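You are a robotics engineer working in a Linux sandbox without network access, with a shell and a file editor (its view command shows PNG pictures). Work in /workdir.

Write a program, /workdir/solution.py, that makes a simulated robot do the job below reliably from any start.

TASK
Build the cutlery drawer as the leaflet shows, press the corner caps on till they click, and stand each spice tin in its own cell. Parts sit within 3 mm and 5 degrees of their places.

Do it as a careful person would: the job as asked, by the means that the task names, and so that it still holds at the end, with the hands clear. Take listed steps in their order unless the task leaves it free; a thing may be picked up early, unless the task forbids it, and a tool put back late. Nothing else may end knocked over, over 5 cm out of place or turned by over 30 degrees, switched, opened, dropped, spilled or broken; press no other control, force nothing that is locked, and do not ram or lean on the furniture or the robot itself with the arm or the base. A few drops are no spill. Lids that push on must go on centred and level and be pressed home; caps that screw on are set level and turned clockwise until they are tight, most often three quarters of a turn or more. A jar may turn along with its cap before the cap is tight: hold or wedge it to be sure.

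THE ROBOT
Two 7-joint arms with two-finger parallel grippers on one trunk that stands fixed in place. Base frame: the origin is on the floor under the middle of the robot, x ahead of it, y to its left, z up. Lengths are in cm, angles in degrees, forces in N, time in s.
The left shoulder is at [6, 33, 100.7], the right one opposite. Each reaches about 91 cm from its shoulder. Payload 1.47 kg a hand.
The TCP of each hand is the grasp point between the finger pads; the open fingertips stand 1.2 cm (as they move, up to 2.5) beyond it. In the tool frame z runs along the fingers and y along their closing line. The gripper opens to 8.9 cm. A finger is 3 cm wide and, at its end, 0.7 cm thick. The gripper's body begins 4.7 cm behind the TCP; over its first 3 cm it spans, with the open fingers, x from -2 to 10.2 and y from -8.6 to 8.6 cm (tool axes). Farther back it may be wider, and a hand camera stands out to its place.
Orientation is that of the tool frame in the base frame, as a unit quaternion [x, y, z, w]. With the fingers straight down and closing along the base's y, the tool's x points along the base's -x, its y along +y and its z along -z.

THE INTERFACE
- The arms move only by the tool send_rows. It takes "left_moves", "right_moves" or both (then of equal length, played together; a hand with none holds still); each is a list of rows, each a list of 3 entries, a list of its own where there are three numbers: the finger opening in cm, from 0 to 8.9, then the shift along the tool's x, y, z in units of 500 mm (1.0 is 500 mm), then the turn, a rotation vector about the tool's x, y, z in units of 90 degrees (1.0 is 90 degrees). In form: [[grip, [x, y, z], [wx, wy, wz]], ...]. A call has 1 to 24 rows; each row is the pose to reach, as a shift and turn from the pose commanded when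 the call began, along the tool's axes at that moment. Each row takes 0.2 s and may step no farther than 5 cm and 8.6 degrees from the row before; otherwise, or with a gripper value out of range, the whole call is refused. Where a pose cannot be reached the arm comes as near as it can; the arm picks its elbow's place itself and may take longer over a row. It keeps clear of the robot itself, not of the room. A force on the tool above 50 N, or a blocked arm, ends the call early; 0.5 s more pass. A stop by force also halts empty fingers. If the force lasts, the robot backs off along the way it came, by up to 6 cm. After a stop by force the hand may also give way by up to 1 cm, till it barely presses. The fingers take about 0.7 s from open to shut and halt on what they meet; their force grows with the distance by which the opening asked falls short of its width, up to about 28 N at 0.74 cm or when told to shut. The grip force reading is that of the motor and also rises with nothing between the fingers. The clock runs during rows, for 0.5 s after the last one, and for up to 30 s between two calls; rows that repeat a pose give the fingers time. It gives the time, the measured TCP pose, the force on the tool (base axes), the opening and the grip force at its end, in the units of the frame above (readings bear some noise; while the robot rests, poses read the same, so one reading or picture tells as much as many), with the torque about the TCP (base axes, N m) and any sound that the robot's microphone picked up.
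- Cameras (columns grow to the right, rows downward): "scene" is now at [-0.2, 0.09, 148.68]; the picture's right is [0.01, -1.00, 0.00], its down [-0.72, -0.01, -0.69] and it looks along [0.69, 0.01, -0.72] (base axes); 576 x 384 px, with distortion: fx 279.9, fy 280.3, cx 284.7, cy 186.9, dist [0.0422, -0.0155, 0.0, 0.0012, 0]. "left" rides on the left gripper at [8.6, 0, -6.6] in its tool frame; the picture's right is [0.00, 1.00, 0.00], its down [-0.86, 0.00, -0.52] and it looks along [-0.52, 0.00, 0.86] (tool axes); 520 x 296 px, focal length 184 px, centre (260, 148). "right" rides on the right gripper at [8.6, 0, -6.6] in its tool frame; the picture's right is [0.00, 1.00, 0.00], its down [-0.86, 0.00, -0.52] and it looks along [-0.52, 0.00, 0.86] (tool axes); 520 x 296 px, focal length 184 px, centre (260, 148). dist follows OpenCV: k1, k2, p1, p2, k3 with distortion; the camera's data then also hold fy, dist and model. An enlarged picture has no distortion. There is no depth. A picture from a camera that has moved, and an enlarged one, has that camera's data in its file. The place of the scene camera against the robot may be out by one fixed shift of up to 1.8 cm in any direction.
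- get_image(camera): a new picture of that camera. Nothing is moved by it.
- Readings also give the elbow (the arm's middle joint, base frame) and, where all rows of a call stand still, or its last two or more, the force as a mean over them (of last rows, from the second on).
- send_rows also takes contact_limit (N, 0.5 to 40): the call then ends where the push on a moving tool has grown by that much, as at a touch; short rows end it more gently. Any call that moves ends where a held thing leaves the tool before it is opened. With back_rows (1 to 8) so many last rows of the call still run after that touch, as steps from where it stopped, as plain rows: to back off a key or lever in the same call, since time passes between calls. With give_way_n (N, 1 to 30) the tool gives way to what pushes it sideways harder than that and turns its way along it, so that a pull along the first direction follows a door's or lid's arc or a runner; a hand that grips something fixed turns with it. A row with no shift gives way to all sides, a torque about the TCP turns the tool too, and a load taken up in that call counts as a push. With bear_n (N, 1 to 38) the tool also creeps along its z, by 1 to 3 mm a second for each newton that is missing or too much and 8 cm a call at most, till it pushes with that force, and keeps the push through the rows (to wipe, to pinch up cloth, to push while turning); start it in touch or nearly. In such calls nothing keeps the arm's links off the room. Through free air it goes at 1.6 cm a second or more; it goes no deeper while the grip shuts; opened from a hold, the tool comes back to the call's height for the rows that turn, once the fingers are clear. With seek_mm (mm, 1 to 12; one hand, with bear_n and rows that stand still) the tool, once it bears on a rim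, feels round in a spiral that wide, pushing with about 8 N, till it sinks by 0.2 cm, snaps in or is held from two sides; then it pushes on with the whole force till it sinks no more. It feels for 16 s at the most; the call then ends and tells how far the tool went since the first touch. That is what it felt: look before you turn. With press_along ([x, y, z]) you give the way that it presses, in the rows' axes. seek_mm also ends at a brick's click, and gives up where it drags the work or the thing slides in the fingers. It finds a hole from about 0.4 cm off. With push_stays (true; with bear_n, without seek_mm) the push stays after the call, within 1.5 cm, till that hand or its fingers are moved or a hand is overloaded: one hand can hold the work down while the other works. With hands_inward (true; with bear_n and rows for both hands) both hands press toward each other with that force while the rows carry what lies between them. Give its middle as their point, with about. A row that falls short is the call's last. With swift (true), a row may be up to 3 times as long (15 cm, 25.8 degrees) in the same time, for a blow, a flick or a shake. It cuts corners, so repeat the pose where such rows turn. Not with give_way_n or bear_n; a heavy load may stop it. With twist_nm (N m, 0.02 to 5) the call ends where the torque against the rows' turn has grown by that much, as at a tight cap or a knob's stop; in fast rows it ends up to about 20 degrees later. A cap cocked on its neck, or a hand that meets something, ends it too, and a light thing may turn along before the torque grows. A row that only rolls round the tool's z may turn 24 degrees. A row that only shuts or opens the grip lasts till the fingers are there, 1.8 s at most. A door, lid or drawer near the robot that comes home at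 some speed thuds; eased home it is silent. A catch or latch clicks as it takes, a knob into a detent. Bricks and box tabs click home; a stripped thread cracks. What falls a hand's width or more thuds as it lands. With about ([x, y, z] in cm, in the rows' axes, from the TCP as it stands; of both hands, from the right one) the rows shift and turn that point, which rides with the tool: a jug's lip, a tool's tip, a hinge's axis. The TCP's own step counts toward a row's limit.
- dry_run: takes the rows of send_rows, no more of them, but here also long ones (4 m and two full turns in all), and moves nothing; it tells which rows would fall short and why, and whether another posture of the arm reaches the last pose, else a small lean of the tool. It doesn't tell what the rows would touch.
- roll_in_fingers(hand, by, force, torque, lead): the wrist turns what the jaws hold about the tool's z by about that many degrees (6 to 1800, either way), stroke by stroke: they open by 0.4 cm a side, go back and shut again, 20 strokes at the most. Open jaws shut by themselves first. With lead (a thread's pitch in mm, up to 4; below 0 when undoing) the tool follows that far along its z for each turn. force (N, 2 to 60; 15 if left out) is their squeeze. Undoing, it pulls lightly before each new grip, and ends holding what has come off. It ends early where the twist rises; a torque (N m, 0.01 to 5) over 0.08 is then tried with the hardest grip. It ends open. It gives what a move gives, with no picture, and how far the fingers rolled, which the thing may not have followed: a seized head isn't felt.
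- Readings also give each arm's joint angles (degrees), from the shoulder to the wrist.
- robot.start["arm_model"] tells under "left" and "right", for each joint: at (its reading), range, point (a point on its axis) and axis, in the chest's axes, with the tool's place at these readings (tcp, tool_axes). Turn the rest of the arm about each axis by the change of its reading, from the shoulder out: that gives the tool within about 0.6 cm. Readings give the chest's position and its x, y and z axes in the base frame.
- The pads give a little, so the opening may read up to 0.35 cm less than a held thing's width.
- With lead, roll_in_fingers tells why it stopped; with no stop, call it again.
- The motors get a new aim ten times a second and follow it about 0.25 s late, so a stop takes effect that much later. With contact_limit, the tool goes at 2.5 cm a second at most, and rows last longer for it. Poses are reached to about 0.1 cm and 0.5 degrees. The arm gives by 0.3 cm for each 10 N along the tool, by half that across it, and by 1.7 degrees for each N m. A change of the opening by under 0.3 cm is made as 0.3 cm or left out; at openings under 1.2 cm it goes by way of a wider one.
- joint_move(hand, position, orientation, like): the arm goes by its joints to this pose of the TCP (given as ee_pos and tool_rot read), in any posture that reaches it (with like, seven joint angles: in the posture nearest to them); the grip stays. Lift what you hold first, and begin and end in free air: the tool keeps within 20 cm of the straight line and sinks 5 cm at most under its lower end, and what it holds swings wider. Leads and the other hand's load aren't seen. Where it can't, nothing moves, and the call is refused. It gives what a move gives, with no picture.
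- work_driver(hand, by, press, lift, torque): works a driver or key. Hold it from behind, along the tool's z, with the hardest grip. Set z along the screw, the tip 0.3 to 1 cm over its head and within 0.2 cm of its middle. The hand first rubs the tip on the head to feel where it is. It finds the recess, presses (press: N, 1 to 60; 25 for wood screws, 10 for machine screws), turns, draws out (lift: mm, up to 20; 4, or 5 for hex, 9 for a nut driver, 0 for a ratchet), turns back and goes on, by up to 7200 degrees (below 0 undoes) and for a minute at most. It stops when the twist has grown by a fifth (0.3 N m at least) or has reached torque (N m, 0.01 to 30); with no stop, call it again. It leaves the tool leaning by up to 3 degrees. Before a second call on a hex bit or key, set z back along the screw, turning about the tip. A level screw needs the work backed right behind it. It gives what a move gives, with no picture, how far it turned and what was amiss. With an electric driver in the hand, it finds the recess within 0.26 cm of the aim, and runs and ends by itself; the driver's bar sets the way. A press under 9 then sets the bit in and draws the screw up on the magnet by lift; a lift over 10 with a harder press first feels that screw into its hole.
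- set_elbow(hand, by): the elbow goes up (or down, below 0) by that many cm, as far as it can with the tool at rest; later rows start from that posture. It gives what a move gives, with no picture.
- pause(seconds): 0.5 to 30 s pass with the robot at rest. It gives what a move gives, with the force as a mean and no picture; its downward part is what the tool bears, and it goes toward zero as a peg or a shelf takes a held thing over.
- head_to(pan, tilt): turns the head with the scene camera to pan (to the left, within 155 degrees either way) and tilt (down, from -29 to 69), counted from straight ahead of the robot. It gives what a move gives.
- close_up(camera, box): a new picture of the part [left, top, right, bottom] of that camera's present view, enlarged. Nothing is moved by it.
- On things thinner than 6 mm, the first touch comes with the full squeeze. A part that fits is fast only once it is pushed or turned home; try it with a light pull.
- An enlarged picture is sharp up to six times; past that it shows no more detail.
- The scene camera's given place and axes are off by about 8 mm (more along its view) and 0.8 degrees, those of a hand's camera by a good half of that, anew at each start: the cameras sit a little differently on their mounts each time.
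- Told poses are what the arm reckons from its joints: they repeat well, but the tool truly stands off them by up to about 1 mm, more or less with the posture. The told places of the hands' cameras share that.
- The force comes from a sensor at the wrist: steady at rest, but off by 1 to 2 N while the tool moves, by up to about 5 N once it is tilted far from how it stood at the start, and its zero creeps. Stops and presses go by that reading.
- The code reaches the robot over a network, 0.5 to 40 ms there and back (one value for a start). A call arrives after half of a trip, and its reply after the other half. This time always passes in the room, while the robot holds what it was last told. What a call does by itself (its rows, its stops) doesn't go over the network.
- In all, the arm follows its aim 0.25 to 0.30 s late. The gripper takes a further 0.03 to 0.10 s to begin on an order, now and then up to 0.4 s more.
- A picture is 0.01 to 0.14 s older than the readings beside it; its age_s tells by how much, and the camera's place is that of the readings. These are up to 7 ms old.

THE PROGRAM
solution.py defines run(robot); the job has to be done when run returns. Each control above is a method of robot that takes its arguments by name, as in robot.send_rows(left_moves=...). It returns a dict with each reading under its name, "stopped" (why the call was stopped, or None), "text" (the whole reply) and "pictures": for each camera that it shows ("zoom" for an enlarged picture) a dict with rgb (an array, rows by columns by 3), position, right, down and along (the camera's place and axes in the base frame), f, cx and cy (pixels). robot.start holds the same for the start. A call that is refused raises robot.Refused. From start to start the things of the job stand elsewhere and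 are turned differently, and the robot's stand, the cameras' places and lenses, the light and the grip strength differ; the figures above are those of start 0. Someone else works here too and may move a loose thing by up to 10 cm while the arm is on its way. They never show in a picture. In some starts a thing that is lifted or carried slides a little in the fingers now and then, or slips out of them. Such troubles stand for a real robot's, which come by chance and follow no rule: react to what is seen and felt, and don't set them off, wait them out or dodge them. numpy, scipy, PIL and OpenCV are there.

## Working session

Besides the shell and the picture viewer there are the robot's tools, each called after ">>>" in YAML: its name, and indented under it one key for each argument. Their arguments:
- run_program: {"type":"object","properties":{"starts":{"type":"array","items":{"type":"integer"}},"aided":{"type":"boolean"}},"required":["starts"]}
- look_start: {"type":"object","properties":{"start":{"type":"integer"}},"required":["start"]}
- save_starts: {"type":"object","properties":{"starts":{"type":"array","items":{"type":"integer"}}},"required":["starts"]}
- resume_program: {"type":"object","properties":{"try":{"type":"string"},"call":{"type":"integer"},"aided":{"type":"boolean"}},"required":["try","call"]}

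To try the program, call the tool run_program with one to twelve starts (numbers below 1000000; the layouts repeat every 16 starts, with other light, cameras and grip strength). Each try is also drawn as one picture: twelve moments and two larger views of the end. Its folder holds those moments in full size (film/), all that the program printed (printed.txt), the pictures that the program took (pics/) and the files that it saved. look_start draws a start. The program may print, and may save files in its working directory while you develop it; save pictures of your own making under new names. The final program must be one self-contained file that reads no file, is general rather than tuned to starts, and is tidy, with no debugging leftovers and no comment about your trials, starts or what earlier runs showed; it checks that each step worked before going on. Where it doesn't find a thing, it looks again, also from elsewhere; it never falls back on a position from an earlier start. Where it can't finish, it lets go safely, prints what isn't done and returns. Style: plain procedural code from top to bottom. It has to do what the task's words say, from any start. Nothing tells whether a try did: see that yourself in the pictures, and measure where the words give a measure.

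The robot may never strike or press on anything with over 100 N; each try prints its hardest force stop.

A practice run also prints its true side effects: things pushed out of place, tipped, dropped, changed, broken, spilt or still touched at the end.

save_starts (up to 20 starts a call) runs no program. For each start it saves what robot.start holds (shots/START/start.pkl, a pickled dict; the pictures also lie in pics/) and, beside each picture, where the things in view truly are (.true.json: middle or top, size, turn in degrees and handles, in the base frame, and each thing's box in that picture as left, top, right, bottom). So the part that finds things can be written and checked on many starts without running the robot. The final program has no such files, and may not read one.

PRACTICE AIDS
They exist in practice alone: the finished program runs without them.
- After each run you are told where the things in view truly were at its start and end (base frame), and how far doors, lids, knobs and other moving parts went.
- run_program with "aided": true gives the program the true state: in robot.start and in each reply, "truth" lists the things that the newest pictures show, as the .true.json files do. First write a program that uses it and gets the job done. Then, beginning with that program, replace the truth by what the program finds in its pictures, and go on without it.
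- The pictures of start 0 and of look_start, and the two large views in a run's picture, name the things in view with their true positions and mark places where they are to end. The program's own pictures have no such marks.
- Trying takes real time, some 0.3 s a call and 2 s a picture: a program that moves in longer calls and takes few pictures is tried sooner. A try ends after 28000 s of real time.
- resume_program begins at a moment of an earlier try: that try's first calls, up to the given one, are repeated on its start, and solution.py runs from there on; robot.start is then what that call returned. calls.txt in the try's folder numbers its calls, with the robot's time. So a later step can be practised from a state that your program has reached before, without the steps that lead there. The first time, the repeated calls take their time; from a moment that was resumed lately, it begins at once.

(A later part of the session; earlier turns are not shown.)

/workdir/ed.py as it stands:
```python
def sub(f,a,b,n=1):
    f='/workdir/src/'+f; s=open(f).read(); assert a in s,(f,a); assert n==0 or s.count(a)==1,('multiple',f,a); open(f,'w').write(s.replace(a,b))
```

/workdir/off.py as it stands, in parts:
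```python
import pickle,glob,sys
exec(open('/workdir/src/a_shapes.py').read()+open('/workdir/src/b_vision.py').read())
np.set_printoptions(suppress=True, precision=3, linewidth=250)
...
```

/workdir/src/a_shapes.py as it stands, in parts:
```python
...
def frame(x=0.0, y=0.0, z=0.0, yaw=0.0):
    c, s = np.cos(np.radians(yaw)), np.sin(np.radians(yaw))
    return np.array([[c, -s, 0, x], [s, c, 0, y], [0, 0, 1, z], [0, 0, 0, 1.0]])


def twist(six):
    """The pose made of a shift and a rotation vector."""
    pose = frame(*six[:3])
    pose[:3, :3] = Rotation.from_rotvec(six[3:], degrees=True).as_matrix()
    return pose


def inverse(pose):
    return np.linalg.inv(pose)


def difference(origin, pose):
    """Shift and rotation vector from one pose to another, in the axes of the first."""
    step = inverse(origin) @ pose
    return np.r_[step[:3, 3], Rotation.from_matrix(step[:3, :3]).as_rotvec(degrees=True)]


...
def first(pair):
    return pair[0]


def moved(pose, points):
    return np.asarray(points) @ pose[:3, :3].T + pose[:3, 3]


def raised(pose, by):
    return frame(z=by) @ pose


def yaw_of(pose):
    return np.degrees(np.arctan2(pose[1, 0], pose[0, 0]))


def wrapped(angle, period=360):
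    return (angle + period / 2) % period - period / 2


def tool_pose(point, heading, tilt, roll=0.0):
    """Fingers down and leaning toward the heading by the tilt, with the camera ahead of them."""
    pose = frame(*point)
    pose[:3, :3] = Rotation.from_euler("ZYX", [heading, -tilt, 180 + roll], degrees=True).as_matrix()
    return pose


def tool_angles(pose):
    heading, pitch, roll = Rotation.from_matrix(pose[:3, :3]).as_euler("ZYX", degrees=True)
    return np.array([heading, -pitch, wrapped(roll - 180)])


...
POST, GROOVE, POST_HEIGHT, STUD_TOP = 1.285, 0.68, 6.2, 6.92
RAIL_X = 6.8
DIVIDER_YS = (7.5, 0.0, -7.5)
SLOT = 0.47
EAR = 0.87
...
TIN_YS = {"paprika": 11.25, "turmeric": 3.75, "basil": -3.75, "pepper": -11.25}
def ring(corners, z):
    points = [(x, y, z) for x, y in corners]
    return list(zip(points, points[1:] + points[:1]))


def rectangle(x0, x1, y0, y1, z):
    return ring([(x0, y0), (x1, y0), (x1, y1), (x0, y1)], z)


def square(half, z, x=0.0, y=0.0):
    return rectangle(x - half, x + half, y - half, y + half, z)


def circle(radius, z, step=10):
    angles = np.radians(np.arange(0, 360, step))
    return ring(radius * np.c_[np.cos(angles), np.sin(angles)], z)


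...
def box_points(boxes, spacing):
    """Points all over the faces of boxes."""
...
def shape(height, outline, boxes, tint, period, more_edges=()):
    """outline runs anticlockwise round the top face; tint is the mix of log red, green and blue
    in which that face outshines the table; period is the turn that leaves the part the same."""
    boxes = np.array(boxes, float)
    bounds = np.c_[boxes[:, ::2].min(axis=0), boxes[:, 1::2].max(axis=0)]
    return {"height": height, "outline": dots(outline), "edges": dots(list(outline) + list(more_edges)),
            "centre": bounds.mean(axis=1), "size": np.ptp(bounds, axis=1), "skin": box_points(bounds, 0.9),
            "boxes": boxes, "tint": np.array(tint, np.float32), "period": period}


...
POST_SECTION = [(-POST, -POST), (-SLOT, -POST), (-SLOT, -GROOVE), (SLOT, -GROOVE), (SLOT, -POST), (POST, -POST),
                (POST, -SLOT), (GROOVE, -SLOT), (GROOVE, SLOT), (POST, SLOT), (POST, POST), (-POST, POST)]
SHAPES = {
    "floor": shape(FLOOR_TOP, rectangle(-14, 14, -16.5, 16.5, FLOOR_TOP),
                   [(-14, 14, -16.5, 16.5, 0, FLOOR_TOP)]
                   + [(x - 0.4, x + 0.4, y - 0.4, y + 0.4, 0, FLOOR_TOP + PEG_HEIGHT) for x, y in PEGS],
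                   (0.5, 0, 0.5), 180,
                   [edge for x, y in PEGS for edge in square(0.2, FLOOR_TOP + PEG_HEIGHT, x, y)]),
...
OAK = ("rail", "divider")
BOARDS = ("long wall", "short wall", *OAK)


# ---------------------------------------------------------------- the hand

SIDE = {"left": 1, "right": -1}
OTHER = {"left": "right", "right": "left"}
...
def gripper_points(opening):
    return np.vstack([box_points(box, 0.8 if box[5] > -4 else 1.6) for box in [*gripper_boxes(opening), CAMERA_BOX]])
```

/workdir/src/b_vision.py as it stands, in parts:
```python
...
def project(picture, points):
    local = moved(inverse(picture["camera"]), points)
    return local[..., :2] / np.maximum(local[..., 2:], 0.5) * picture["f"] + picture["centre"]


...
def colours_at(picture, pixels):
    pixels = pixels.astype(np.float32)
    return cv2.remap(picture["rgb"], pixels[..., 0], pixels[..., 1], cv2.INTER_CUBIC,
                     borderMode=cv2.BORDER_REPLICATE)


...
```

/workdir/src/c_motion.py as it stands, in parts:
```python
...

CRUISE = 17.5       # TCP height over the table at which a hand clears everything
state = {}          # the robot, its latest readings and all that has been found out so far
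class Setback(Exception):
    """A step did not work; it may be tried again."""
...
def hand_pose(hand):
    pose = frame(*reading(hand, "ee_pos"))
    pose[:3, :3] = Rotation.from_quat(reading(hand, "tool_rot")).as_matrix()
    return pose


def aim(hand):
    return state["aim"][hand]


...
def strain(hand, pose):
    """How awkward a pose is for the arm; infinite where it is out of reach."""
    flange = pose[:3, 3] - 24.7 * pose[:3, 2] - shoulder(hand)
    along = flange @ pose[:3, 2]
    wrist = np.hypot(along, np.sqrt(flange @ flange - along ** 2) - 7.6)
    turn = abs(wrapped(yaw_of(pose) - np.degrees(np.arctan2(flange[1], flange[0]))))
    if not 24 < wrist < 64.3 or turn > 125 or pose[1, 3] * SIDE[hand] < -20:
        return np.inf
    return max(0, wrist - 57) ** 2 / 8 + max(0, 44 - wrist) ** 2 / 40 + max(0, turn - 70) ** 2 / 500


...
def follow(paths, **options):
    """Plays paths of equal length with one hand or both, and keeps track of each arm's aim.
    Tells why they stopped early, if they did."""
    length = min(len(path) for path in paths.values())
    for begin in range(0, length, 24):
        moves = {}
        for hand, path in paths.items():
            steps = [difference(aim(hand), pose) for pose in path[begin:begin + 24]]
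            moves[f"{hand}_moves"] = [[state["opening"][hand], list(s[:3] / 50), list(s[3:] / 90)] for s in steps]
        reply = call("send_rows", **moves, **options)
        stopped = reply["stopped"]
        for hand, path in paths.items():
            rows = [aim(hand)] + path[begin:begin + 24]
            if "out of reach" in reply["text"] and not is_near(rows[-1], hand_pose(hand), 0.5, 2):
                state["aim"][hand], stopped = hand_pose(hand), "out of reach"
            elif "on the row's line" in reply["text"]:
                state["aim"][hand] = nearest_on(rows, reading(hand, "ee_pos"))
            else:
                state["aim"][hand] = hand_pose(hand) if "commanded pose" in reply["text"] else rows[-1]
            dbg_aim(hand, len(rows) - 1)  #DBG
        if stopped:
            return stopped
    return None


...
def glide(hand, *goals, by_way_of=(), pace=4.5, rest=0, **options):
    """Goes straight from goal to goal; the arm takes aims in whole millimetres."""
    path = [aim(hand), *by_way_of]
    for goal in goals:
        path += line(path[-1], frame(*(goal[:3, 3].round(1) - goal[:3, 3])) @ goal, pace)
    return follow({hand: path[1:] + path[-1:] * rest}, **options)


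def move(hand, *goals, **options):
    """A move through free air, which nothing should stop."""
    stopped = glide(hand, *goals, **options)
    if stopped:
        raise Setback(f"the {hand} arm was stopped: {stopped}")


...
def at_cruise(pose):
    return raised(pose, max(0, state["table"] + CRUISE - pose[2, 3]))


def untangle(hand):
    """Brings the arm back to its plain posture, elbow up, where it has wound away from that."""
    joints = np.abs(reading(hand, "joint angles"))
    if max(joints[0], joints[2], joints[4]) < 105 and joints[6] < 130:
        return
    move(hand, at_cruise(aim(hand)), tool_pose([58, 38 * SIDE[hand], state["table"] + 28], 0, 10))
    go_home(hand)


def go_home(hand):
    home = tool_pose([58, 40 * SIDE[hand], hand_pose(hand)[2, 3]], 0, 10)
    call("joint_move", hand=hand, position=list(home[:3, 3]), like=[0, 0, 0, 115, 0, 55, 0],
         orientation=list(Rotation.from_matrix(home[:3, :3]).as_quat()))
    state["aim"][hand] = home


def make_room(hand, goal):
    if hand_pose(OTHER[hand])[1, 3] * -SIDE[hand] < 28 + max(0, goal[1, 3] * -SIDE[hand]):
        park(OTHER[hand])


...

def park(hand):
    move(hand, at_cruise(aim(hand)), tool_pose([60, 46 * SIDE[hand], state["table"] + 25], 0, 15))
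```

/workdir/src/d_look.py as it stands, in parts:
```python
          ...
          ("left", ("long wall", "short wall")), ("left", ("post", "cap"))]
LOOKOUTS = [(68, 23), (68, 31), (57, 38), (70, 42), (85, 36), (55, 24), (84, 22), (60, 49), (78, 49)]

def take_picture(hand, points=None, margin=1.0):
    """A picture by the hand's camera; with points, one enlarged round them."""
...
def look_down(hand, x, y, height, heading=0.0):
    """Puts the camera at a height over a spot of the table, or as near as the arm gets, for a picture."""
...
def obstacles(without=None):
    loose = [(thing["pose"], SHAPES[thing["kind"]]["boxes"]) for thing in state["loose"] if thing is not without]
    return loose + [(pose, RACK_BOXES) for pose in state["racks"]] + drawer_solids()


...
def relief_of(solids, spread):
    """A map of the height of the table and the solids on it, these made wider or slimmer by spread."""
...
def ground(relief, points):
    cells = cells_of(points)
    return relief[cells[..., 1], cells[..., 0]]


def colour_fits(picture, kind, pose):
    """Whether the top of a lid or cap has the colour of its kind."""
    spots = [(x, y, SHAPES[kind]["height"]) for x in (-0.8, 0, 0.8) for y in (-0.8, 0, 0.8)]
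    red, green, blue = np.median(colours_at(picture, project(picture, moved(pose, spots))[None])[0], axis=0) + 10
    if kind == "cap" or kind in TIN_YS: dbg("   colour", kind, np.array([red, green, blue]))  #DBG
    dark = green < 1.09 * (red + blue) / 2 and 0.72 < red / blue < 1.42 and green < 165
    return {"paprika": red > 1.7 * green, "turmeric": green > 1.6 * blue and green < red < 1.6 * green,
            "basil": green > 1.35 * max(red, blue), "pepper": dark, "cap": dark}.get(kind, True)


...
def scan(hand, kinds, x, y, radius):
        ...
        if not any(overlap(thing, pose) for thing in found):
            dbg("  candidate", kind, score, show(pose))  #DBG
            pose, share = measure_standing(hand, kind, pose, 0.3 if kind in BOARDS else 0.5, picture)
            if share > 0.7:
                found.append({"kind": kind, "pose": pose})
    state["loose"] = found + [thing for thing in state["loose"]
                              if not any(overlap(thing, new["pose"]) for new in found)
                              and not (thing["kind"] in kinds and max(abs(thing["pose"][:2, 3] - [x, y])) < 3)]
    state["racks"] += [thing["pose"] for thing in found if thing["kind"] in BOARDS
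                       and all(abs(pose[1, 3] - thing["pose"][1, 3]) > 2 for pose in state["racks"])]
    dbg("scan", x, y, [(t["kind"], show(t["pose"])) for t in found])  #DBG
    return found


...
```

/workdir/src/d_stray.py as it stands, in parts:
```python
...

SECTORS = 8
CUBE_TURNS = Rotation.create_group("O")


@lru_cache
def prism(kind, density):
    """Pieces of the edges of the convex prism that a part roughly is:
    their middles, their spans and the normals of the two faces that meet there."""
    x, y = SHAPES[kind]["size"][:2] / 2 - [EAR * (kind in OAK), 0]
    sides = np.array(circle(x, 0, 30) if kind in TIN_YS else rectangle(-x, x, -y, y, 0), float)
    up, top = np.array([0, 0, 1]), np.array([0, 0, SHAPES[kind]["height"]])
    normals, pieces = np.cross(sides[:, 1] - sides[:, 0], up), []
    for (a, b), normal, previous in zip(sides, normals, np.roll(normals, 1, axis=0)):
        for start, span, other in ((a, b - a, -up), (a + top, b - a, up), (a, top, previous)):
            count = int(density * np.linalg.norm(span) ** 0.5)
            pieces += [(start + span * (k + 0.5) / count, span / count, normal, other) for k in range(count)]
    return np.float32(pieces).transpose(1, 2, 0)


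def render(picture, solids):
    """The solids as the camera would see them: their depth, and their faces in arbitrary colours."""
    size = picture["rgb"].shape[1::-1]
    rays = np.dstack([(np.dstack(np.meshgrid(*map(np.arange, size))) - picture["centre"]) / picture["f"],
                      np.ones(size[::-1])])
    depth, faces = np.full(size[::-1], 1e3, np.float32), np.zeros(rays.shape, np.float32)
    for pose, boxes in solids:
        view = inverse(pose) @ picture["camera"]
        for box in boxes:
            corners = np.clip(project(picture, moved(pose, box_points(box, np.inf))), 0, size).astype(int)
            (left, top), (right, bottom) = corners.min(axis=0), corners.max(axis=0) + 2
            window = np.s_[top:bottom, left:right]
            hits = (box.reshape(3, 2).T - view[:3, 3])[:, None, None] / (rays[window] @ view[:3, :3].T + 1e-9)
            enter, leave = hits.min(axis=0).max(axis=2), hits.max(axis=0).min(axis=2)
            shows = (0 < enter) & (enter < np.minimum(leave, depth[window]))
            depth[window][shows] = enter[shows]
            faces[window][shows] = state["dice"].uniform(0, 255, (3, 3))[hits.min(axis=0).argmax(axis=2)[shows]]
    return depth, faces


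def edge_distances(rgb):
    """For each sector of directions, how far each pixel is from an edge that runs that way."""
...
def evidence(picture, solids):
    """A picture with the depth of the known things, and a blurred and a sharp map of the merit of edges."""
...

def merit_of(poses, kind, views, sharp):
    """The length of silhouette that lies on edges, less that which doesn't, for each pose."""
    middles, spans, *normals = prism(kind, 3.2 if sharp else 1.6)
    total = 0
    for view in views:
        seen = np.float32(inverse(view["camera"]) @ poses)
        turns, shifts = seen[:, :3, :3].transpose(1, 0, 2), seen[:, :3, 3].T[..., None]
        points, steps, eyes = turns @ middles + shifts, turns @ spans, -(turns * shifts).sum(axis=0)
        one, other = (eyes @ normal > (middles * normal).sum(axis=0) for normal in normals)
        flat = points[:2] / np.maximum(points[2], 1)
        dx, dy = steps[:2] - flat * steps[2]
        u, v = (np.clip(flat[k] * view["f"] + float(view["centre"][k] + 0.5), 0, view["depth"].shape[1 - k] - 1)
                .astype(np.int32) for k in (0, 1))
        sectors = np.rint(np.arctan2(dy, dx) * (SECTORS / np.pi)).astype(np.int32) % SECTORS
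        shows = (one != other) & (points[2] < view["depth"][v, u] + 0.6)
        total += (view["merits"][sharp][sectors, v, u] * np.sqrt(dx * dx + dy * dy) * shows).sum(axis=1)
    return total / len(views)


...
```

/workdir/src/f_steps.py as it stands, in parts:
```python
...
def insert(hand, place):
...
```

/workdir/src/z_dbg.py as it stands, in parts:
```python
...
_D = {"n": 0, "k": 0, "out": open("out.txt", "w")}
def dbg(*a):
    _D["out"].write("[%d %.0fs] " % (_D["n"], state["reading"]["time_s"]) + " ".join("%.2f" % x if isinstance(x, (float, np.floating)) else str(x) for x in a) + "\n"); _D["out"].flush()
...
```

View /workdir/m1.png

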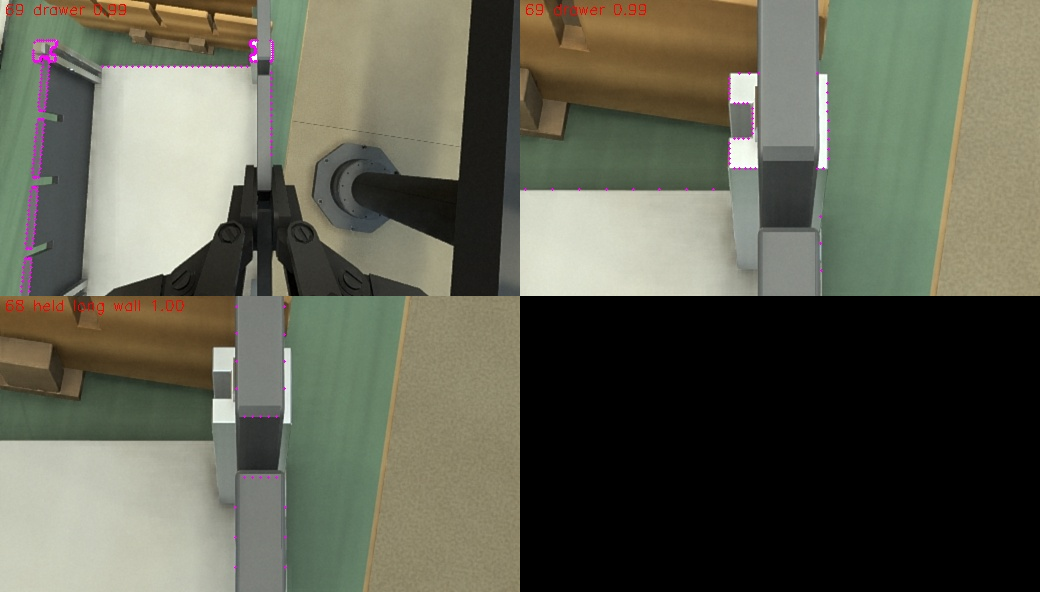

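```bash
cd /workdir && python3 - <<'E'
from ed import sub
sub('a_shapes.py','''    pose = frame(*point)
    pose[:3, :3] = Rotation.from_euler("ZYX", [heading, -tilt, 180 + roll], degrees=True).as_matrix()
    return pose


def tool_angles(pose):
    heading, pitch, roll = Rotation.from_matrix(pose[:3, :3]).as_euler("ZYX", degrees=True)
    return np.array([heading, -pitch, wrapped(roll - 180)])
''','''    return frame(*point, heading) @ twist([0, 0, 0, roll, -tilt, 0]) @ np.diag([1.0, -1, -1, 1])


def heading_of(pose):
    return np.degrees(np.arctan2(pose[1, 0] + pose[0, 1], pose[0, 0] - pose[1, 1]))


def tool_angles(pose):
    roll, pitch, _ = difference(tool_pose([0, 0, 0], heading_of(pose), 0), pose)[3:]
    return np.array([heading_of(pose), -pitch, roll])
''')
sub('a_shapes.py','''"centre": bounds.mean(axis=1), "size": np.ptp(bounds, axis=1), "skin": box_points(bounds, 0.9),''',
 '''"centre": np.array([0, 0, height / 2]), "size": np.ptp(bounds, axis=1), "skin": box_points(bounds, 0.9),''')
sub('a_shapes.py','''BOARDS = ("long wall", "short wall", *OAK)
''','''BOARDS = ("long wall", "short wall", *OAK)


def centre_of(kind, pose):
    return moved(pose, SHAPES[kind]["centre"])
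''')
sub('c_motion.py','CRUISE = 17.5 ','CRUISE = 18.5 ')
sub('c_motion.py','wrapped(yaw_of(pose) - np','wrapped(heading_of(pose) - np')
sub('c_motion.py','''        if stopped:
            return stopped
''','''        if "left the tool" in reply["text"]:
            raise Setback("it slipped out of the fingers")
        if stopped:
            return stopped
''')
sub('c_motion.py','''    return raised(pose, max(0, state["table"] + CRUISE - pose[2, 3]))
''','''    lowest = min(pose[2, 3], moved(pose, gripper_points(0))[:, 2].min() + 3)
    return raised(pose, max(0, state["table"] + CRUISE - lowest))
''')
sub('c_motion.py','''    move(hand, at_cruise(aim(hand)), tool_pose([58, 38 * SIDE[hand], state["table"] + 28], 0, 10))
    go_home(hand)
''','''    glide(hand, at_cruise(aim(hand)))
    glide(hand, tool_pose([58, 38 * SIDE[hand], state["table"] + 28], 0, 10))
    if hand_pose(hand)[2, 3] < state["table"] + CRUISE:
        raise Setback(f"the {hand} arm does not get clear of the table")
    go_home(hand)
''')
sub('c_motion.py','''    make_room(hand, goal)
    if opening != state''','''    make_room(hand, goal)
    untangle(hand)
    if opening != state''')
sub('c_motion.py','''def park(hand):
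''','''def park(hand):
    untangle(hand)
''')
sub('d_look.py','''    state["racks"] += [thing["pose"] for thing in found if thing["kind"] in BOARDS
                       and all(abs(pose[1, 3] - thing["pose"][1, 3]) > 2 for pose in state["racks"])]
''','')
sub('d_look.py','''def colour_fits(picture, kind, pose):
    """Whether the top of a lid or cap has the colour of its kind."""
    spots = [(x, y, SHAPES[kind]["height"]) for x in (-0.8, 0, 0.8) for y in (-0.8, 0, 0.8)]
    red, green, blue = np.median(colours_at(picture, project(picture, moved(pose, spots))[None])[0], axis=0) + 10
''','''def top_colour(picture, kind, pose):
    spots = [(x, y, SHAPES[kind]["height"] - 0.5) for x in (-0.8, 0, 0.8) for y in (-0.8, 0, 0.8)]
    return np.median(colours_at(picture, project(picture, moved(pose, spots))[None])[0], axis=0)


def colour_fits(picture, kind, pose):
    """Whether a lid or cap has the colour of its kind."""
    red, green, blue = top_colour(picture, kind, pose) + 10
''')
E
python3 - <<'E'
s=open('/workdir/src/d_stray.py').read()
a=s.index('SECTORS = 8'); b=s.index('def render(')
s=s[:a]+'''SECTORS = 8
ROUGH, FINE, MARKED = range(3)
CUBE_TURNS = Rotation.create_group("O").as_matrix().round()
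NOTCHES = {"long wall": (DIVIDER_YS, 6, 4), "short wall": ([RAIL_X], 6, 4),
           "rail": (DIVIDER_YS, 6, 3), "divider": ([RAIL_X], 0, 3.1)}
UP, NO_FACE = np.array([0, 0, 1]), np.zeros(3)


def prism(sides, height):
    """The edges of a convex prism, each as its ends and the normals of the two faces that meet there."""
    sides, top = np.array(sides, float), height * UP
    normals = np.cross(sides[:, 1] - sides[:, 0], UP)
    return [edge for (a, b), normal, previous in zip(sides, normals, np.roll(normals, 1, axis=0))
            for edge in ((a, b, normal, -UP), (a + top, b + top, normal, UP), (a, a + top, normal, previous))]


def marks(kind):
    """The edges that tell which way round a part is."""
    def on_face(segments, normal):
        return [(np.array(a), np.array(b), normal, NO_FACE) for a, b in segments]

    if kind in BOARDS:
        xs, mouth, base = NOTCHES[kind]
        return [edge for x in xs for side in (-SLOT, SLOT) for y in (-0.4, 0.4)
                for edge in on_face([((x + side, y, mouth), (x + side, y, base))], (0, y, 0))]
    if kind == "post":
        return (prism(square(0.55, POST_HEIGHT), STUD_TOP - POST_HEIGHT)
                + on_face(ring(POST_SECTION, POST_HEIGHT), UP) + on_face(ring(POST_SECTION, 0) + square(0.45, 0), -UP)
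                + on_face([((POST, y, 0), (POST, y, POST_HEIGHT)) for y in (-SLOT, SLOT)], (1, 0, 0))
                + on_face([((x, -POST, 0), (x, -POST, POST_HEIGHT)) for x in (-SLOT, SLOT)], (0, -1, 0)))
    return on_face(square(0.62, 0), -UP) if kind == "cap" else []


@lru_cache
def edge_pieces(kind, detail):
    """Short pieces of a part's edges: their middles, their spans and their two normals."""
    x, y = SHAPES[kind]["size"][:2] / 2 - [EAR * (kind in OAK), 0]
    edges = prism(circle(x, 0, 30) if kind in TIN_YS else rectangle(-x, x, -y, y, 0), SHAPES[kind]["height"])
    pieces = []
    for a, b, *normals in edges + marks(kind) * (detail == MARKED):
        count = int((1.6 if detail == ROUGH else 3.2) * np.linalg.norm(b - a) ** 0.5)
        pieces += [(a + (b - a) * (k + 0.5) / count, (b - a) / count, *normals) for k in range(count)]
    return np.float32(pieces).transpose(1, 2, 0)


'''+s[b:]
a=s.index('def merit_of(')
s=s[:a]+'''def merit_of(poses, kind, views, detail):
    """For each pose, the merit of the part's visible edges and their length, both summed over the views."""
    middles, spans, *normals = edge_pieces(kind, detail)
    merit = length = 0
    for view in views:
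        seen = np.float32(inverse(view["camera"]) @ poses)
        turns, shifts = seen[:, :3, :3].transpose(1, 0, 2), seen[:, :3, 3].T[..., None]
        points, steps, eyes = turns @ middles + shifts, turns @ spans, -(turns * shifts).sum(axis=0)
        one, other = (eyes @ normal > (middles * normal).sum(axis=0) for normal in normals)
        flat = points[:2] / np.maximum(points[2], 1)
        dx, dy = steps[:2] - flat * steps[2]
        u, v = (np.clip(flat[k] * view["f"] + float(view["centre"][k] + 0.5), 0, view["depth"].shape[1 - k] - 1)
                .astype(np.int32) for k in (0, 1))
        sectors = np.rint(np.arctan2(dy, dx) * (SECTORS / np.pi)).astype(np.int32) % SECTORS
        lengths = np.sqrt(dx * dx + dy * dy) * (one != other) * (points[2] < view["depth"][v, u] + 0.6)
        merit += (view["merits"][min(detail, FINE)][sectors, v, u] * lengths).sum(axis=1)
        length += lengths.sum(axis=1)
    return merit, length


def heights_over(relief, poses, kind):
    """How far the part would be, in each pose, above what is under it."""
    skin = SHAPES[kind]["skin"] if kind in BOARDS else edge_pieces(kind, MARKED)[0].T
    points = skin @ poses[:, :3, :3].transpose(0, 2, 1) + poses[:, None, :3, 3]
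    return (points[..., 2] - ground(relief, points)).min(axis=1)


def poses_from(kind, centres, turns):
    poses = np.tile(np.eye(4), (len(turns), 1, 1))
    poses[:, :3, :3], poses[:, :3, 3] = turns, centres - turns @ SHAPES[kind]["centre"]
    return poses


def look_alikes(kind, pose):
    """The poses in which a part fills the same room."""
    size = SHAPES[kind]["size"]
    turns = CUBE_TURNS[np.all(abs(CUBE_TURNS) @ size == size, axis=1)]
    return poses_from(kind, centre_of(kind, pose), pose[:3, :3] @ turns)


def random_poses(kind, spot, radius, count):
    """Poses on the table round a spot, up to wall height over it; some lie on a face and some lean."""
    dice = state["dice"]
    turns = dice.choice(CUBE_TURNS[CUBE_TURNS[:, 2, 0] == 0] if kind in BOARDS else CUBE_TURNS, count)
    lean = dice.uniform(-1, 1, (count, 3)) * ([45, 15, 15] if kind in BOARDS else 45) * dice.integers(2, size=(count, 3))
    turns = (Rotation.from_euler("z", dice.uniform(0, 360, (count, 1)), degrees=True).as_matrix() @ turns
             @ Rotation.from_rotvec(lean, degrees=True).as_matrix())
    spots = dice.uniform(*np.clip([spot[:2] - radius, spot[:2] + radius], *WORK_AREA), (count, 2))
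    heights = state["table"] + 8 * dice.random(count) ** 1.5 + abs(turns[:, 2]) @ SHAPES[kind]["size"] / 2
    return poses_from(kind, np.c_[spots, heights], turns)


def best_pose(kind, views, poses):
    """Lets the best of some poses climb by ever smaller random steps; those that float or sink in lose merit."""
    slim, wide, size = relief_of(obstacles(), -0.25), relief_of(obstacles(), 0.5), SHAPES[kind]["size"]
    levers = np.r_[1, 1, 1, np.sqrt(size @ size - size ** 2) / 2]

    def merits(poses, detail):
        values = np.concatenate([merit_of(poses[k:k + 999], kind, views, detail)[0] for k in range(0, len(poses), 999)])
        if detail == ROUGH:
            return values
        unreal = np.maximum(-heights_over(slim, poses, kind), heights_over(wide, poses, kind)) - 0.15
        return values - abs(values) * np.clip(0.3 * unreal + (poses[:, 0, 3] < WORK_AREA[0][0] - 4), 0, 0.6)

    values = merits(poses, ROUGH)
    for count, detail, step, rounds in ((1000, ROUGH, 0.6, 5), (300, ROUGH, 0.35, 5), (100, FINE, 0.25, 12),
                                        (3, MARKED, 0.12, 15), (3, MARKED, 0.04, 25)):
        poses = poses[np.argsort(-values)[:count]]
        if detail == MARKED:
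            poses = np.vstack([look_alikes(kind, pose) for pose in poses])
        for _ in range(rounds):
            poses = np.repeat(poses, 12, axis=0)
            nudges = state["dice"].standard_t(3, (len(poses), 6)) * state["dice"].integers(2, size=(len(poses), 6))
            nudges *= step / levers
            nudges[::12] = 0
            centres = poses[:, :3] @ np.c_[SHAPES[kind]["centre"] + nudges[:, :3], np.ones(len(poses))][..., None]
            poses = poses_from(kind, centres[..., 0], poses[:, :3, :3] @ Rotation.from_rotvec(nudges[:, 3:]).as_matrix())
            values = merits(poses, detail).reshape(-1, 12)
            poses, values = poses[12 * np.arange(len(values)) + values.argmax(axis=1)], values.max(axis=1)
    return poses[values.argmax()]


def lid_end_up(kind, views, pose):
    """A tin's pose with the lid at the end that has the lid's colour."""
    def likeness(pose):
        return pose[2, 2] + sum(colour_fits(view, kind, pose) - top_colour(view, kind, pose).mean() / 500
                                for view in views)

    return max(look_alikes(kind, pose), key=likeness)


def look_round(spot, margin=None):
    """Four views of a spot from different sides, enlarged where a margin round it is given."""
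    hand, views = "left" if spot[1] > 0 else "right", []
    for dx, dy in ((-3, 12), (-11, 1), (-3, -12), (4, -1)):
        picture = look_down(hand, spot[0] + dx, spot[1] + dy * SIDE[hand], 31)
        views.append(evidence(take_picture(hand, spot, margin) if margin else picture, obstacles()))
    return views


def find_stray(kind, spots, known=False):
    """The pose of a part that is somewhere round one of the spots, or known to be at the first."""
    size = SHAPES[kind]["size"]
    for spot in spots:
        views = [] if known else look_round(spot)
        for _ in range(2 + known):
            middle, seeds = spot, []
            if views:
                pose = best_pose(kind, views, random_poses(kind, spot, 20, 300000))
                middle, seeds = centre_of(kind, pose), [pose]
                dbg_stray("rough", kind, views, pose)  #DBG
                if merit_of(pose[None], kind, views, FINE)[0] < 0.3 * size.sum():
                    break
            close = look_round(middle, None if kind in BOARDS else 9)
            pose = best_pose(kind, close, np.array([*seeds, *random_poses(kind, middle, 2 + size.max() / 4, 60000)]))
            pose = lid_end_up(kind, close, pose) if kind in TIN_YS else pose
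            merit, length = merit_of(pose[None], kind, close, FINE)
            dbg_stray("close", kind, close, pose)  #DBG
            if merit > 0.1 * length + 0.2 * size.sum() and any(colour_fits(view, kind, pose) for view in close):
                return pose
            views, known = (look_round(spot) if known else views) + close, False
    raise Setback(f"the {kind} was not found")
'''
open('/workdir/src/d_stray.py','w').write(s)
E
cat >> src/z_dbg.py <<'E'
def dbg_stray(tag, kind, views, pose):
    _D["k"] += 1
    m, l = merit_of(pose[None], kind, views, FINE); size = SHAPES[kind]["size"].sum(); c = centre_of(kind, pose)
    alt = np.sort(merit_of(look_alikes(kind, pose), kind, views, MARKED)[0])[::-1] / size
    T = [t for t in state["reading"].get("truth") or [] if kind.split()[0] in t["name"]]
    T = min(T, key=lambda t: np.linalg.norm(c - t["centre"]), default=None)
    dbg("STRAY#%d" % _D["k"], tag, kind, c, "up", pose[2, :3], "yaw %.0f" % yaw_of(pose), "m", m[0] / size, "share", m[0] / max(l[0], 1), alt[[0, 1, -1]], T and (c - T["centre"], T["tilt"]))
    ims = []
    for p in views[:4]:
        im = np.ascontiguousarray(p["rgb"].astype(np.uint8)[..., ::-1])
        mm, s, n1, n2 = edge_pieces(kind, MARKED); eye = moved(inverse(pose), p["camera"][:3, 3])
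        for u, v in project(p, moved(pose, mm.T[(((eye - mm.T) * n1.T).sum(1) > 0) != (((eye - mm.T) * n2.T).sum(1) > 0)])):
            cv2.circle(im, (int(round(u)), int(round(v))), 1 if p["f"] > 250 or kind in BOARDS else 0, (255, 0, 255), -1)
        u = int(np.clip(project(p, c)[0], 150, 370)); ims.append(im[:, u - 150:u + 150])
    cv2.imwrite("fit%03d.jpg" % _D["k"], np.hstack(ims))
    with open("stray%03d.pkl" % _D["k"], "wb") as f:
        pickle.dump((tag, kind, [dict({k: v for k, v in p.items() if k not in ("merits", "depth")}, rgb=p["rgb"].astype(np.uint8)) for p in views], pose, T,
                     {k: v for k, v in state.items() if k not in ("robot", "reading", "lens")}, state["reading"]["arm_model"]), f)
E
python3 - <<'E'
import sys; sys.path.insert(0,'/workdir')
from ed import sub
sub('d_look.py','LOOKOUTS = [','WORK_AREA = (51, -58), (95, 58)\nLOOKOUTS = [')
E
```

```text
(no output)
```

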